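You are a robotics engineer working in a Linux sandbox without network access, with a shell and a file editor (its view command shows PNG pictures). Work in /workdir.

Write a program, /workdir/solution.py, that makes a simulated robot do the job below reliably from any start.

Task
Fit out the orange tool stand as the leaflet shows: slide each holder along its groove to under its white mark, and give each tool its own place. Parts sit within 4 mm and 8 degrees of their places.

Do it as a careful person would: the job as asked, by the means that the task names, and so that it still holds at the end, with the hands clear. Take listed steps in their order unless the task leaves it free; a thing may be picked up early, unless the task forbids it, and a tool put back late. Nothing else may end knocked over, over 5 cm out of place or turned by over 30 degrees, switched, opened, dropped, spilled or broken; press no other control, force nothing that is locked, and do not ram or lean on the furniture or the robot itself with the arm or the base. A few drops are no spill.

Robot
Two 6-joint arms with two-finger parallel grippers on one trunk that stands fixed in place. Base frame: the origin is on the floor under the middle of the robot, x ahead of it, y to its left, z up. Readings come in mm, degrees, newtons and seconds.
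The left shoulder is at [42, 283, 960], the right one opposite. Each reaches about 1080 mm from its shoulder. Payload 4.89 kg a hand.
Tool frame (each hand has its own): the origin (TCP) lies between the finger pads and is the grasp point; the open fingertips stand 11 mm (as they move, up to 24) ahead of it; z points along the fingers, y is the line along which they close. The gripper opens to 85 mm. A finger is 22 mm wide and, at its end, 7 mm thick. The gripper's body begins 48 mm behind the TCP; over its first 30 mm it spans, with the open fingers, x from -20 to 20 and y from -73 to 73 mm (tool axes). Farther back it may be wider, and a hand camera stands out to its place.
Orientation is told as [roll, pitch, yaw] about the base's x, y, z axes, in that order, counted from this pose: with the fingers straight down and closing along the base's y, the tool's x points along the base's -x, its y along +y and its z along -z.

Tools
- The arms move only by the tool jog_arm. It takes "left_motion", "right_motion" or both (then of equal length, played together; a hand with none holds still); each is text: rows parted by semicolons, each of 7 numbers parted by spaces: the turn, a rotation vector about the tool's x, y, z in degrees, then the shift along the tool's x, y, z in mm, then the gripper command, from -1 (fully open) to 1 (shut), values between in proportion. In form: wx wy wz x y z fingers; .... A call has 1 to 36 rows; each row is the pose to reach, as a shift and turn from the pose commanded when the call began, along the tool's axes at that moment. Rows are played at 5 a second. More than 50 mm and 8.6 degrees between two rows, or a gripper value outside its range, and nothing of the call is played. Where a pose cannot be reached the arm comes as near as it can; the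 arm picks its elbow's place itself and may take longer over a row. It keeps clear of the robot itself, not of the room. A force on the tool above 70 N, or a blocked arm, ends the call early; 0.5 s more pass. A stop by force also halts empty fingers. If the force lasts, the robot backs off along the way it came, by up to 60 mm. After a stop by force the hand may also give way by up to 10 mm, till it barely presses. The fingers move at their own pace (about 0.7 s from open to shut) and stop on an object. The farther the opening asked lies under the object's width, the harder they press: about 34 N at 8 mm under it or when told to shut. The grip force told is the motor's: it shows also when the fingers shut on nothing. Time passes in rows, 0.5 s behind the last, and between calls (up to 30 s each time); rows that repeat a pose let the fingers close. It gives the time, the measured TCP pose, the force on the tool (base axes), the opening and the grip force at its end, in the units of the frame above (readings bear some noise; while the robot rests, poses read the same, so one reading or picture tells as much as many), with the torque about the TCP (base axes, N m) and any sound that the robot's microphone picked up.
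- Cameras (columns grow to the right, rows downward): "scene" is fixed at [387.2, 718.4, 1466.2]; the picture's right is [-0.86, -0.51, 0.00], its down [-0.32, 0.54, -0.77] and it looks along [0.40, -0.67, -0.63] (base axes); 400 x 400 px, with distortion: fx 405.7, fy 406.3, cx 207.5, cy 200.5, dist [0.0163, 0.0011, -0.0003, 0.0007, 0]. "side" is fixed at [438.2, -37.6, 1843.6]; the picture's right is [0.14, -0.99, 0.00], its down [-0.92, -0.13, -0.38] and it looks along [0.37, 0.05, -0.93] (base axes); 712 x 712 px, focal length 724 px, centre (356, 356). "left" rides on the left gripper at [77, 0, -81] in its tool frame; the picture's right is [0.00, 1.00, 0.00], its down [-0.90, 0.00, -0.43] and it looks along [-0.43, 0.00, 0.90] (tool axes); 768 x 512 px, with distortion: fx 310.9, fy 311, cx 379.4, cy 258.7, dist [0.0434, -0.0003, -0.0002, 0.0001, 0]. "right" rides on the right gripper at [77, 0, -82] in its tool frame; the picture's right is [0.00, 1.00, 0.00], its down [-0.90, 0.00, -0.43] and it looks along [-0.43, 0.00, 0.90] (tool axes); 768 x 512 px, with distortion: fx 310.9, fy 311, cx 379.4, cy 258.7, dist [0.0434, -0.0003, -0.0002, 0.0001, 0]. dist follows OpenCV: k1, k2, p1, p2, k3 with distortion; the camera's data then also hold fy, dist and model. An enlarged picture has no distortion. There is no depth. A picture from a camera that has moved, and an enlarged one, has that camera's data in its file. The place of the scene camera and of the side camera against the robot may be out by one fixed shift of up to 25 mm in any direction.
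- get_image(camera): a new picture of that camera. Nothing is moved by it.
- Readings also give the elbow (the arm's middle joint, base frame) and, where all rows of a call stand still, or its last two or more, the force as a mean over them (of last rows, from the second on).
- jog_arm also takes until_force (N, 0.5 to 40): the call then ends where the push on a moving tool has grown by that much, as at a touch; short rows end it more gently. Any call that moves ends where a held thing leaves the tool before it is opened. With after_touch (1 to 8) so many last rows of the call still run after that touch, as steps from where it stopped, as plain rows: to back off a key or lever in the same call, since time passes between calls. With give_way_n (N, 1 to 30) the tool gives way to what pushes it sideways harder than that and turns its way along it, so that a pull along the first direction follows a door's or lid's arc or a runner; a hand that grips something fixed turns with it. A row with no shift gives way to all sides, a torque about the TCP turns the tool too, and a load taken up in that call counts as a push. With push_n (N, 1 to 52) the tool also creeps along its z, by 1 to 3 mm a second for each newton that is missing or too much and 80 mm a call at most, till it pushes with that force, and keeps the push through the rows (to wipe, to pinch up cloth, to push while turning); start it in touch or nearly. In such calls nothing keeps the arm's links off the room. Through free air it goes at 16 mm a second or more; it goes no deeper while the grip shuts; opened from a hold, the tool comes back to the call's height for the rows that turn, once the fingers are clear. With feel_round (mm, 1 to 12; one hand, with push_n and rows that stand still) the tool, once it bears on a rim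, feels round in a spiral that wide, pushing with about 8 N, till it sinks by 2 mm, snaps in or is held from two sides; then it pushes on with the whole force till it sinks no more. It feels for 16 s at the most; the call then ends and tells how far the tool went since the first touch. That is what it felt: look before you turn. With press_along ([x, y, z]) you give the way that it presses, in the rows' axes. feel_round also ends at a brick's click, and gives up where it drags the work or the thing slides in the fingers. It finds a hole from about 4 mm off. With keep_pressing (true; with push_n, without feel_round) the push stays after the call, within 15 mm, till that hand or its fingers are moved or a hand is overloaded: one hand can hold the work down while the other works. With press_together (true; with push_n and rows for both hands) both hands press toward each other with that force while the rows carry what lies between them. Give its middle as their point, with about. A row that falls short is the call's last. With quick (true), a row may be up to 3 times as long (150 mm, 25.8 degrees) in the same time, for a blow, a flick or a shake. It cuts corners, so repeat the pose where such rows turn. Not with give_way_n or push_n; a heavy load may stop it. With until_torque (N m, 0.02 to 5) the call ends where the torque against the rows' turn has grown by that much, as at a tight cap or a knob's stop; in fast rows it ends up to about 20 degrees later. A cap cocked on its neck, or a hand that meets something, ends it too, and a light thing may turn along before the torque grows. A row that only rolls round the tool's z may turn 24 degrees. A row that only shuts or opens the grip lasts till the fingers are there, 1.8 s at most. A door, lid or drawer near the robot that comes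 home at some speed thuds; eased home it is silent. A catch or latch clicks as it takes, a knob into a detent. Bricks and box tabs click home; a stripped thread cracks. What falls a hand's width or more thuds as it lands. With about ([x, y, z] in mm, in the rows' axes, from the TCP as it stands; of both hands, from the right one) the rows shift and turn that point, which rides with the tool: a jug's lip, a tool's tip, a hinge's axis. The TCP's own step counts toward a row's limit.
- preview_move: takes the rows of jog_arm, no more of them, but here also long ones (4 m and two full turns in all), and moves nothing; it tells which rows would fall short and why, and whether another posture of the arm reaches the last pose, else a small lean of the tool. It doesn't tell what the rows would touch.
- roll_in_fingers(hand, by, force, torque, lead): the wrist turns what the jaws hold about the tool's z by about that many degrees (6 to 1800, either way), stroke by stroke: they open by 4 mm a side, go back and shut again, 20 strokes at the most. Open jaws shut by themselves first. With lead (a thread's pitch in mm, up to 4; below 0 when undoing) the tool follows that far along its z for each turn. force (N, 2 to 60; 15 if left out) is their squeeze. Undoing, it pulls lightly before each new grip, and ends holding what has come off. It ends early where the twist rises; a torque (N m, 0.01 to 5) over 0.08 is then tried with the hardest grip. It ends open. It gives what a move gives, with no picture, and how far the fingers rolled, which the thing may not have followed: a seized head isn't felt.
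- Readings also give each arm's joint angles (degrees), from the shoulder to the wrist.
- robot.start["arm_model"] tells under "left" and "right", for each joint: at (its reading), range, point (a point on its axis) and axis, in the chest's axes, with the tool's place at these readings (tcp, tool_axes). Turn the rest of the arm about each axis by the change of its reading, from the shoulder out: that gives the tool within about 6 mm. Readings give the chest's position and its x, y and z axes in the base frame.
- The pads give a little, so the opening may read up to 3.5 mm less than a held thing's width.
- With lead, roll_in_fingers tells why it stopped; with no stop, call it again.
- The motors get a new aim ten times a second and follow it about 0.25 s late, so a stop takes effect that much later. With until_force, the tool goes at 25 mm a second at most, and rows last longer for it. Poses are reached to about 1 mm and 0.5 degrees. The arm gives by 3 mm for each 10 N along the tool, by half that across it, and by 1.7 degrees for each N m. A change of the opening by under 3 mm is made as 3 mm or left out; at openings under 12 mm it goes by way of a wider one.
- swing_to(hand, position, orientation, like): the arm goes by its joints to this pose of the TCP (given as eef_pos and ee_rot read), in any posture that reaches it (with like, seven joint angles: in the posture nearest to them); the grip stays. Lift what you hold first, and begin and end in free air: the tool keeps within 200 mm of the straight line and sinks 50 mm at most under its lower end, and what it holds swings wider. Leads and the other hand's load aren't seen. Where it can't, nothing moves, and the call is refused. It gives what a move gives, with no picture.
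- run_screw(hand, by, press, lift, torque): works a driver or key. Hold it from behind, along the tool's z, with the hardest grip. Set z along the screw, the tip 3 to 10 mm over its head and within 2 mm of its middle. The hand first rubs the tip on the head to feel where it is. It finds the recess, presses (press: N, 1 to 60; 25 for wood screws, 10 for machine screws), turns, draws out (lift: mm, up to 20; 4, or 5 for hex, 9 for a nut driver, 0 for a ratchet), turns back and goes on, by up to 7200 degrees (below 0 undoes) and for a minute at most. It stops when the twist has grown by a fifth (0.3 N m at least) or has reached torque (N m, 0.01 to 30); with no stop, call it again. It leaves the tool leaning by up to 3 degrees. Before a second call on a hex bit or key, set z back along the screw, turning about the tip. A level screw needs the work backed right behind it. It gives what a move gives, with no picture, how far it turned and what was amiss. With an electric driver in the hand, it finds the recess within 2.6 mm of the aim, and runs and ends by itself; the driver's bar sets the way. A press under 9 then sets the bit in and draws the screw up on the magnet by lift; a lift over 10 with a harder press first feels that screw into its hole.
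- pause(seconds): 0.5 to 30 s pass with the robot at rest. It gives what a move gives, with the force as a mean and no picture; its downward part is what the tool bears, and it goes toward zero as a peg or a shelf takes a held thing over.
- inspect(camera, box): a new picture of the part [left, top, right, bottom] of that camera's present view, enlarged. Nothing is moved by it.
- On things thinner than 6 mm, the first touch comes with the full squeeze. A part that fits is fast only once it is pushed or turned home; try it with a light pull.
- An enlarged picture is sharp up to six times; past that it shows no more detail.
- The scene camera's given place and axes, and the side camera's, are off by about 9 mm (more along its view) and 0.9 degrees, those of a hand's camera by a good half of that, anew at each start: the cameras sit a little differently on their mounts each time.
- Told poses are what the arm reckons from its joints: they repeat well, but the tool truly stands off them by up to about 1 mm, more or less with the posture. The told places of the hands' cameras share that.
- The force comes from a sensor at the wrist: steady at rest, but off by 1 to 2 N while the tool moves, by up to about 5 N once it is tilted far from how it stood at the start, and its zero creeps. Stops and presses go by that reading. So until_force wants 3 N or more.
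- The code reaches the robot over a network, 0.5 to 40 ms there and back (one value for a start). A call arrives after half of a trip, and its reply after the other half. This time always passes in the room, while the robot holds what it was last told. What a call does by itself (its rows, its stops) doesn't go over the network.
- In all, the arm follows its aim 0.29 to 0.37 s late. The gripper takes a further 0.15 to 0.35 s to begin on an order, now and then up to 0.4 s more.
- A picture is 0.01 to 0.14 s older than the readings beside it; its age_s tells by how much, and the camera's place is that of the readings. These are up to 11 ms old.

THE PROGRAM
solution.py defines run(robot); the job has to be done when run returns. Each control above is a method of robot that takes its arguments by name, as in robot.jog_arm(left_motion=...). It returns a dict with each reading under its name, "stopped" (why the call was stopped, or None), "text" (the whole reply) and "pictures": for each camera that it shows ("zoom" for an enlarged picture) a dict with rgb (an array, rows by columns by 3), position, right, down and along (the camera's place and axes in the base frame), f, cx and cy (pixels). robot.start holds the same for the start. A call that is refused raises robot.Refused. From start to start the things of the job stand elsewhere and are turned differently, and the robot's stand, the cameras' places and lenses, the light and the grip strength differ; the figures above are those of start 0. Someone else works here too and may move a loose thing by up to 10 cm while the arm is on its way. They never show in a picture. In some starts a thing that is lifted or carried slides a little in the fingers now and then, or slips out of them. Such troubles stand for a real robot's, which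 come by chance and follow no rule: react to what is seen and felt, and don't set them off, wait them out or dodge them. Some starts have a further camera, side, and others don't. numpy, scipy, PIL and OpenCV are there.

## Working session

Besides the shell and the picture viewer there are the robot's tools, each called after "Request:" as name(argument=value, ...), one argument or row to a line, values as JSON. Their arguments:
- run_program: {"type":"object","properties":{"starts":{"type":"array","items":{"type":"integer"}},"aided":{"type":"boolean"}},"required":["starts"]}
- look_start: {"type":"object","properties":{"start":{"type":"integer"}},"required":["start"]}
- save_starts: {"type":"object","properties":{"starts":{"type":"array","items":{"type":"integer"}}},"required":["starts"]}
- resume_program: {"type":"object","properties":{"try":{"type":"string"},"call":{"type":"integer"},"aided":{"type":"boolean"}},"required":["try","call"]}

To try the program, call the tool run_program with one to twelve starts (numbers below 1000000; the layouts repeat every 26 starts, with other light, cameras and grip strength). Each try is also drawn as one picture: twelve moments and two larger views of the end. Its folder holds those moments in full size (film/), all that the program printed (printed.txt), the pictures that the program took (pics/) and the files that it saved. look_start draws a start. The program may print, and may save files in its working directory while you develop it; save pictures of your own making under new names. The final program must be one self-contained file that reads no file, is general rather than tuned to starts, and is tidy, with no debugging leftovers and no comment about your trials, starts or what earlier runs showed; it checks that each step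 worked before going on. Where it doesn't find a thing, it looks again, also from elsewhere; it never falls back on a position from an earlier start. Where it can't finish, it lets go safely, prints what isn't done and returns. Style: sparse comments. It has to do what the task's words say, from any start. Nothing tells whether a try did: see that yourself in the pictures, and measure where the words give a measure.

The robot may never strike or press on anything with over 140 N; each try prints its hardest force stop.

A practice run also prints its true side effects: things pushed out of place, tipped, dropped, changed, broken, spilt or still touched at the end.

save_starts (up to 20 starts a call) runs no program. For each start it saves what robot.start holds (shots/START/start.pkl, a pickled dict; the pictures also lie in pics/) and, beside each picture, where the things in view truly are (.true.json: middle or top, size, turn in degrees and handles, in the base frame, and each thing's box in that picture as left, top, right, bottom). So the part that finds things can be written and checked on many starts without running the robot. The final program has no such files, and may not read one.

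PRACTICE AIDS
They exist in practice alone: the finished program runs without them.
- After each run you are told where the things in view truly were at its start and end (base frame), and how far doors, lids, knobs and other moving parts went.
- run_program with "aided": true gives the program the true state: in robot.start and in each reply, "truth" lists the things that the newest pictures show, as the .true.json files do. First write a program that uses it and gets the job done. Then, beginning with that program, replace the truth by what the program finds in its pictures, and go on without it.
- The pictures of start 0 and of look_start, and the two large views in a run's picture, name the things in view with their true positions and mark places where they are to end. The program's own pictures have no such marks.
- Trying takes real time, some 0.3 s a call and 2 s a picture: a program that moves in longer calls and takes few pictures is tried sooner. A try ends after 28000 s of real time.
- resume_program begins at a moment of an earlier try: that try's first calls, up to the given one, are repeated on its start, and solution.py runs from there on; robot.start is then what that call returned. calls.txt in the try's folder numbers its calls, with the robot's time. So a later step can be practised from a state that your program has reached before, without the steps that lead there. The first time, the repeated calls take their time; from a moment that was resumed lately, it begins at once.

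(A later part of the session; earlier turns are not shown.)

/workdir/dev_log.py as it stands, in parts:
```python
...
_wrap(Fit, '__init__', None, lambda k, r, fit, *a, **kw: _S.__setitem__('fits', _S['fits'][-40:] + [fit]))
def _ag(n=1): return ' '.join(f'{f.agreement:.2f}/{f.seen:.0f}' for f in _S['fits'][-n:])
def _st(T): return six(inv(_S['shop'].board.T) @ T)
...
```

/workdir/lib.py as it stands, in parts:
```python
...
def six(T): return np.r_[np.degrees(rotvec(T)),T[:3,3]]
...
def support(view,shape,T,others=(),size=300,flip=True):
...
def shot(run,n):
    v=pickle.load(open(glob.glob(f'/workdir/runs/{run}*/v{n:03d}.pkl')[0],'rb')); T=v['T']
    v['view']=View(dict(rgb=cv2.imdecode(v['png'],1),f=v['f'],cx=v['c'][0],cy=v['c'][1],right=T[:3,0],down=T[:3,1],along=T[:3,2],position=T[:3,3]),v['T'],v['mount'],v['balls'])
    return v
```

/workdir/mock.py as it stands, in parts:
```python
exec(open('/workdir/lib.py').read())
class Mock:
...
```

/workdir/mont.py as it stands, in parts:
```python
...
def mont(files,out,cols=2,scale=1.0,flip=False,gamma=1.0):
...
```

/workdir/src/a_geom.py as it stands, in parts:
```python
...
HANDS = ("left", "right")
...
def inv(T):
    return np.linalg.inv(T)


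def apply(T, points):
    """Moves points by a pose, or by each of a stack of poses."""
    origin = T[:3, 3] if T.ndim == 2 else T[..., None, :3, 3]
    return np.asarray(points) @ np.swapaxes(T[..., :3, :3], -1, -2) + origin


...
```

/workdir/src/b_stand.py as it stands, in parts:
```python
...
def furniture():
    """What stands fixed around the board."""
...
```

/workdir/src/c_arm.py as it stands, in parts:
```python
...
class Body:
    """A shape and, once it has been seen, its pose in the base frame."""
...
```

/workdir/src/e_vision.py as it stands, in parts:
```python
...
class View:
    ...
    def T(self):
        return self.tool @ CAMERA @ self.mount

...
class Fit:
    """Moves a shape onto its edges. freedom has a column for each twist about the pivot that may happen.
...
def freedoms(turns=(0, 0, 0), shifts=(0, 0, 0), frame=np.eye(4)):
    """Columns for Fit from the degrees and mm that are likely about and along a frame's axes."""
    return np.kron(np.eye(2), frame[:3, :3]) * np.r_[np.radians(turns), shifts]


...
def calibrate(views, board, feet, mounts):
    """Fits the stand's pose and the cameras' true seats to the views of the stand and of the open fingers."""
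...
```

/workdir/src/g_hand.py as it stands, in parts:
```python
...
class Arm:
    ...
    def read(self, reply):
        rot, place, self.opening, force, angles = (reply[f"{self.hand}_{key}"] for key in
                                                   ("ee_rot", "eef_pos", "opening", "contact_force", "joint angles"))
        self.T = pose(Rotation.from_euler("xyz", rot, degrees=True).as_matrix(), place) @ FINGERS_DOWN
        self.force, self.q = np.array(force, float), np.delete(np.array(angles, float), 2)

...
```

View /workdir/runs/022_start25/film.png

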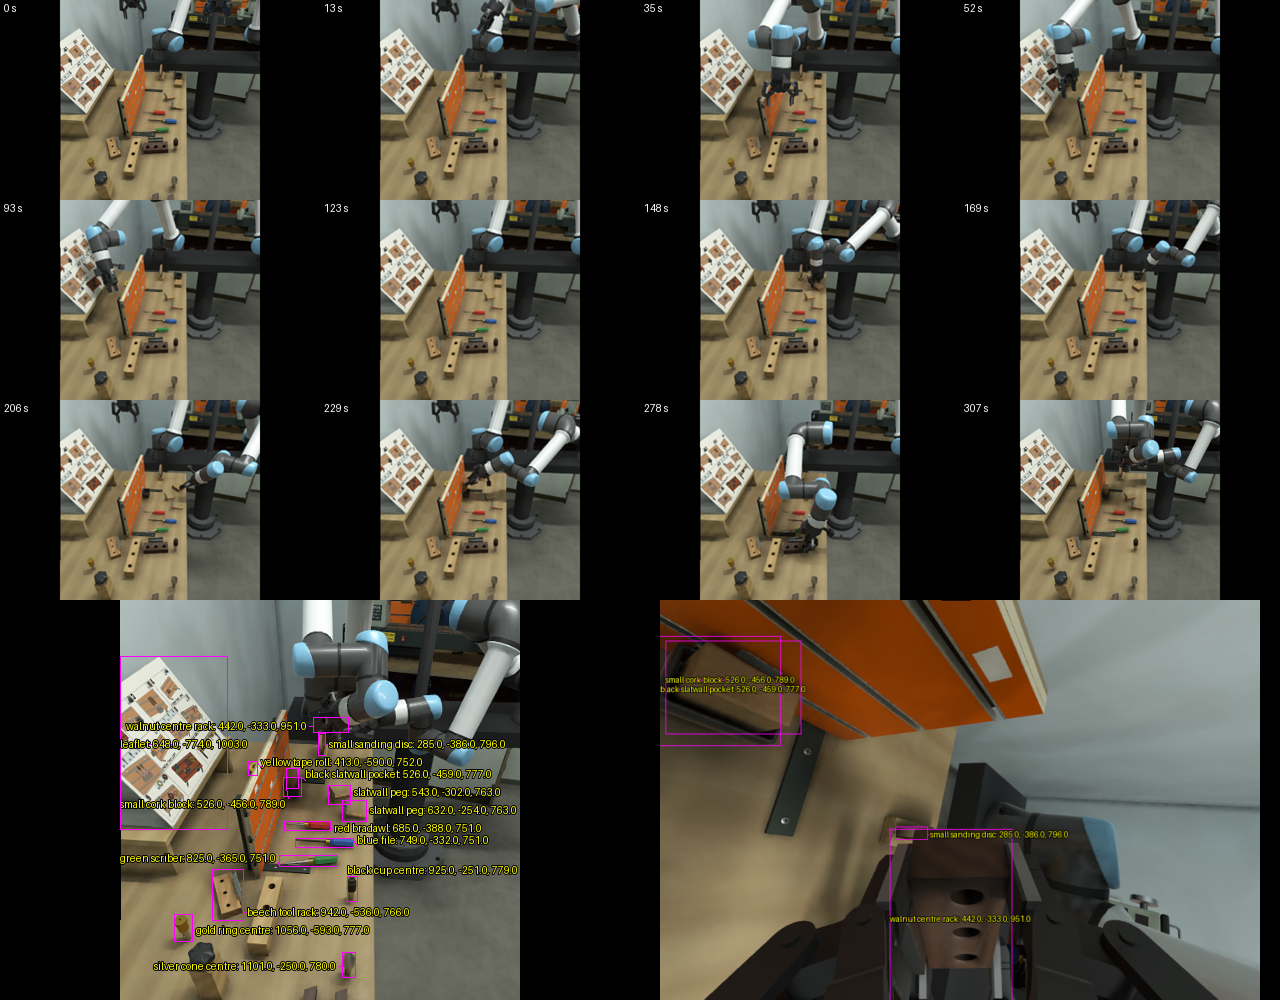

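```bash
cd /workdir; cat > t25.py <<'E'
exec(open('/workdir/lib.py').read())
run=sys.argv[1]; n=len(glob.glob(f'runs/{run}/v*.pkl')); S=[shot(run,i) for i in range(1,n+1)]
F=furniture(); last=S[-1]; board=Body('board',F['board'],last['board'])
M={h:[s['mount'] for s in S if s['hand']==h][-1].copy() for h in HANDS}
print({h:six(M[h]) for h in HANDS})
def report():
    for i,s in enumerate(S):
        v=s['view']; v.mount=M[s['hand']]
        f=Fit([v],board.shape,board.T,freedoms((1,1,1),(10,10,10)),spreads=(2,1,.5))
        if s['hand']=='left': print(i+1,s['hand'][0],round(s['opening']),np.int32(apply(inv(board.T),v.T[:3,3])),f'{f.agreement:.2f}/{f.seen:.0f}',six(inv(board.T)@f.T))
report()
V=[s['view'] for s in S]
calibrate(V,board,F['feet'],[M[h] for h in HANDS]); print({h:six(M[h]) for h in HANDS},six(board.T))
E
python3 t25.py 022_start25
```

```text
{'left': array([  0.53,   0.19,  -0.42,   0.87,  -3.12, -11.46]), 'right': array([ 0.39,  0.09,  0.17, -0.78, -1.55,  3.44])}
1 l 85 [-513 -304  485] 0.68/1148 [-0.07 -0.19  0.06 -0.22  0.04  0.29]
2 l 85 [-245 -108  459] 0.69/1449 [ 0.02 -0.08  0.01 -0.35  0.47  0.33]
17 l 85 [-235 -380  179] 0.47/70 [ 0.02 -0.23 -0.04  2.4   3.33  0.73]
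18 l 50 [-233 -382  197] 0.43/145 [ 0.06 -0.64  0.2   0.82  2.71  1.02]
19 l 50 [-146 -305  160] 0.00/0 [-0.  0. -0.  0.  0.  0.]
20 l 85 [-373 -320  120] 0.57/192 [ 0.14 -0.86  0.65  1.44  2.32  0.93]
21 l 64 [-185 -263  109] 0.52/213 [-0.14 -1.13 -0.02  0.4   0.95  1.4 ]
22 l 64 [-182 -262  106] 0.51/214 [-0.23 -0.93 -0.13  0.61  0.62  1.46]
23 l 64 [-151 -200   63] 0.42/224 [-0.15 -0.33 -0.4   1.45  0.87  1.44]
24 l 64 [-151 -200   63] 0.41/224 [-0.16 -0.38 -0.51  1.58  0.91  1.43]
25 l 85 [-171 -133   88] 0.44/382 [-0.21 -0.35 -0.18  0.96  0.46  1.34]
26 l 85 [-276 -168  194] 0.35/118 [ 0.61 -0.52 -0.06  2.34  1.72  2.3 ]
27 l 50 [-163 -123  124] 0.37/554 [ 0.14 -0.66  0.36 -0.04  0.38  1.64]
28 l 50 [-162 -118  104] 0.40/532 [-0.05 -0.46  0.08 -0.36  0.8   1.85]
29 l 50 [-163 -119  117] 0.41/545 [-0.07 -0.33 -0.05 -0.3   0.64  1.69]
30 l 50 [-161 -120  125] 0.41/551 [-0.03 -0.35  0.02 -0.51  0.85  1.79]
31 l 85 [-186 -123   98] 0.37/559 [-0.05 -1.2  -0.04  0.95  0.52  1.18]
{'left': array([  0.56,   0.22,  -0.4 ,   0.88,  -3.12, -11.69]), 'right': array([ 0.39,  0.07,  0.2 , -0.7 , -1.54,  3.42])} [  -0.     -0.01  -89.91  650.07 -478.53  739.42]
```

```bash
cd /workdir; cat > t26.py <<'E'
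exec(open('/workdir/lib.py').read())
F=furniture(); ims=[]; M=shot('022_start25',31)['mount']; B=shot('022_start25',31)['board']
for i in (2,21,25,27):
    s=shot('022_start25',i); v=s['view']; v.mount=M
    f=Fit([v],F['board'],B,freedoms((1,1,1),(10,10,10)),spreads=(2,1,.5))
    ims.append(cv2.resize(support(v,F['board'],f.T,size=700),(700,480)))
mont(ims,'/tmp/m.png',2)
E
python3 t26.py
```

```text
(no output)
```

View /tmp/m.png

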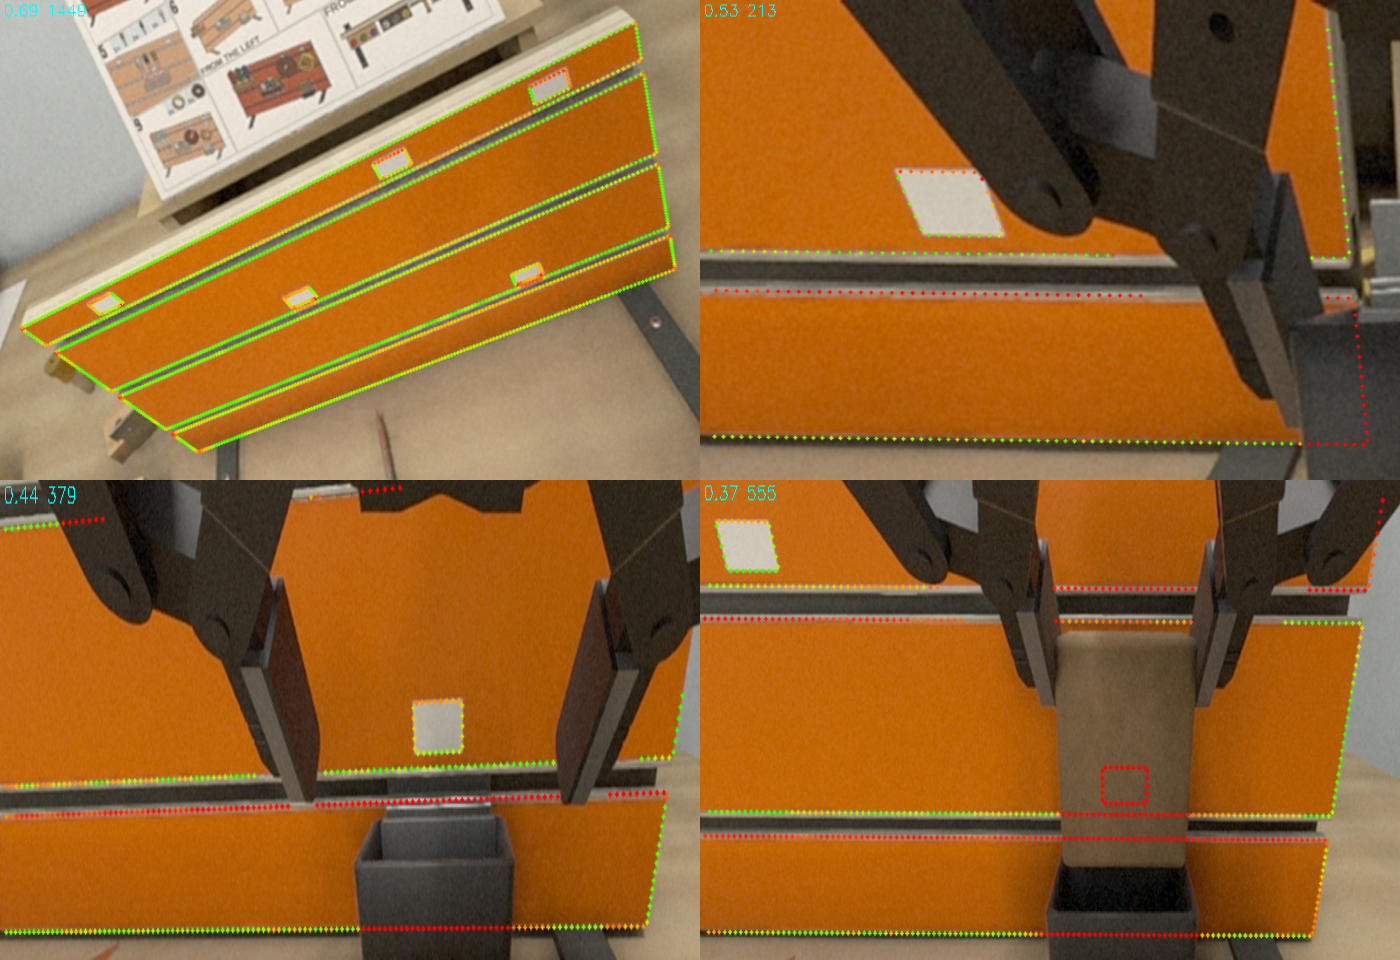

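```bash
cd /workdir && ls && wc -l src/*.py && cat build.py && cat dev_log.py
```

```text
ba.py
build.py
dev.py
dev_ins.py
dev_log.py
dev_short.py
dev_survey.py
dev_x.py
ed.py
lg.sh
lib.py
mall.sh
meas.py
mock.py
mont.py
pics
runs
shots
solution.py
src
src_bak_013
src_bak_015
src_bak_015ok
src_bak_019
start0
su.py
t1.py
t10.py
t11.py
t12.py
t13.py
t14.py
t15.py
t16.py
t17.py
t18.py
t19.py
t2.py
t20.py
t21.py
t22.py
t23.py
t24.py
t25.py
t26.py
t3.py
t4.py
t5.py
t6.py
t7.py
t8.py
t9.py
tr.py
v.py
   223 src/a_geom.py
    46 src/b_stand.py
   145 src/c_arm.py
   218 src/d_parts.py
   208 src/e_vision.py
   115 src/f_search.py
   204 src/g_hand.py
   273 src/h_shop.py
   191 src/i_plan.py
   504 src/j_job.py
  2127 total
import glob,sys
src=''.join(open(f).read() for f in sorted(glob.glob('/workdir/src/[a-k]_*.py')))
for extra in sys.argv[1:]: src+='\n\n'+open(extra).read()
open('/workdir/solution.py','w').write(src)
print(len(src.splitlines()),'lines')
import time as _time, pickle as _pickle, traceback as _tb
np.set_printoptions(precision=2, suppress=True, linewidth=200)
_LOG = open('log.txt', 'w', buffering=1)
_S = dict(t=0, calls=0, pics=0, shop=None)
def log(*a): print(f"[{_S['calls']} t{_S['t']:.0f} c{_time.process_time():.0f}]", *a, file=_LOG)
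def six(T): return np.r_[np.degrees(rotvec(T)), T[:3, 3]]
class _Robot:
    def __init__(self, r): self.r, self.start, self.Refused = r, r.start, r.Refused
    def __getattr__(self, n):
        def call(**k):
            rep = getattr(self.r, n)(**k); _S['calls'] += 1; _S['t'] = rep.get('t', _S['t'])
            if n == 'jog_arm' and (rep['stopped'] or 'until_force' in k):
                h = 'left' if 'left_motion' in k else 'right'
                log('   jog', h[0], k.get('until_force'), 'F', np.array(rep[h + '_contact_force']), 'op', rep[h + '_opening'], str(rep['stopped'])[:70])
            if n == 'swing_to': log('   swing', np.array(k['like']), np.array(rep[k['hand'] + '_joint angles']) - k['like'], rep['stopped'])
            if n == 'jog_arm' and rep.get('sound'): log('   sound', rep['sound'])
            return rep
        return call
def _wrap(cls, name, before=None, after=None):
    f = getattr(cls, name) if cls else globals()[name]
    def g(*a, **k):
        keep = before(*a, **k) if before else None
        try: r = f(*a, **k)
        except Trouble as e:
            log('  !', name, e); raise
        if after: after(keep, r, *a, **k)
        return r
    if cls: setattr(cls, name, g)
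    else: globals()[name] = g
def _save(keep, v, arm, *a, **k):
    _S['pics'] += 1; w = _S['shop']
    _pickle.dump(dict(png=cv2.imencode('.png', v.rgb)[1], f=v.f, c=v.centre, balls=v.balls, hand=arm.hand, mount=v.mount.copy(), T=arm.T, q=arm.q, opening=arm.opening,
        load=arm.load and arm.load.name, hold=arm.hold, board=w.board.T, parts={n: (p.T, p.placed) for n, p in w.parts.items()}), open(f"v{_S['pics']:03d}.pkl", 'wb'))
    log('   look', _S['pics'], arm.hand[0])
_wrap(Arm, 'look', None, _save)
_S['fits'] = []
_wrap(Fit, '__init__', None, lambda k, r, fit, *a, **kw: _S.__setitem__('fits', _S['fits'][-40:] + [fit]))
def _ag(n=1): return ' '.join(f'{f.agreement:.2f}/{f.seen:.0f}' for f in _S['fits'][-n:])
def _st(T): return six(inv(_S['shop'].board.T) @ T)
_wrap(Workshop, 'survey', None, lambda k, r, w: log('survey', six(w.board.T), six(w.left.mount), six(w.right.mount), '\n' + '\n'.join(f'     {n} {None if p.T is None else p.middle}' for n, p in w.parts.items())))
_wrap(Workshop, 'sight_load', lambda w, arm, v: (arm.hold, _S['fits'].clear()), lambda k, r, w, arm, v: log('  hold', six(arm.hold @ inv(k[0])), len(_S['fits']), f"{_S['fits'][0].agreement:.2f} best {max(f.agreement for f in _S['fits']):.2f}/{_S['fits'][0].seen:.0f}"))
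_wrap(Workshop, 'sight_board', None, lambda k, r, w, v, near: log('  board', apply(r @ inv(w.board.T), near) - near, _ag()))
_wrap(Workshop, 'sight_holder', lambda *a: _S['fits'].clear(), lambda k, r, w, v, b, near: log('  holder', b.name, None if r is None else round((inv(w.board.T) @ b.T)[1, 3] - MARKS[b.name][0], 1), len(_S['fits']) - 1, f"{_S['fits'][1].agreement:.2f} best {max(f.agreement for f in _S['fits'][1:]):.2f}/{_S['fits'][1].seen:.0f}"))
_wrap(Arm, 'feel', lambda arm, d: (arm.T, _S['t']), lambda k, r, arm, d: log('  feel', arm.T[:3, 3] - k[0][:3, 3], f"{_S['t'] - k[1]:.0f} s", arm.force))
_wrap(Hang, 'runs_true', None, lambda k, r, s, w, arm: log('  true', r, apply(inv(s.support.T) @ s.part.T, (0, 0, NECK)) - (0, s.mouth, s.groove), _st(s.part.T)[:3]))
_wrap(Fitter, 'let_go', lambda w, arm, *a: log('  let_go', arm.load.name, _st(arm.T @ arm.hold)[3:]))
_wrap(Workshop, 'confirm', lambda w, v, p: p.T, lambda k, r, w, v, p: log('  confirm', p.name, six(inv(k) @ p.T), f'{Fit([v], p.shape, p.T, freedoms(), w.bodies(p), (0.5,)).agreement:.2f}'))
_wrap(Workshop, 'seek', lambda w, p: log(' seek', p.name), lambda k, r, w, p: log(' found', p.name, p.middle, _st(p.T)))
_wrap(Search, 'find', None, lambda k, r, s, m, *a, **kw: log('   find', [n for n, p in _S['shop'].parts.items() if p.model is m][0], f'{r[0]:.2f}'))
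_wrap(Fitter, 'take', lambda w, p: log(' take', p.part.name, p.arm.hand, f'cost {p.cost:.1f} w {p.width}', 'z', (p.part.T @ p.hand)[:3, 2], 'x', (p.part.T @ p.hand)[:3, 0]), lambda k, r, w, p: log('  held', p.arm.opening, p.arm.force))
_wrap(Fitter, 'set_down', lambda w, arm, *a: (arm.load, log(' set_down'))[0], lambda k, r, w, arm, *a: log('  put', k.name, k.middle, _st(k.T)))
_wrap(Fitter, 'bring', lambda w, arm, s: log(' bring'), lambda k, r, w, arm, s: log('  at z', arm.T[:3, 2], 'x', arm.T[:3, 0]))
_wrap(Fitter, 'push', lambda w, p, pt, way, o: (p.T, log(' push', p.name, way))[0], lambda k, r, w, p, *a: log('  pushed', p.T[:3, 3] - k[:3, 3]))
_wrap(Fitter, 'check', None, lambda k, r, w, s: log(' check', s.part.name, s.error(), np.array(s.part.off(s.goal)), _ag()))
_wrap(Fitter, 'do', lambda w, s: log('DO', s.part.name))
_wrap(Fitter, '__init__', None, lambda k, r, w, robot: _S.__setitem__('shop', w))
_run = run
def run(robot):
    try: _run(_Robot(robot))
    except Exception:
        log(_tb.format_exc()); raise
    finally: log('end')
_wrap(None, 'handover', None, lambda k, r, w, g, p: log(' handover', g.hand, r[0], f'cost {r[1].cost:.1f}', r[1].hand[:3, 3], r[1].hand[:3, 2], r[1].start, r[2]))
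_wrap(Fitter, 'grasp', None, lambda k, r, w, p: log('  grasped', p.arm.hand, p.arm.opening, p.arm.force))
```

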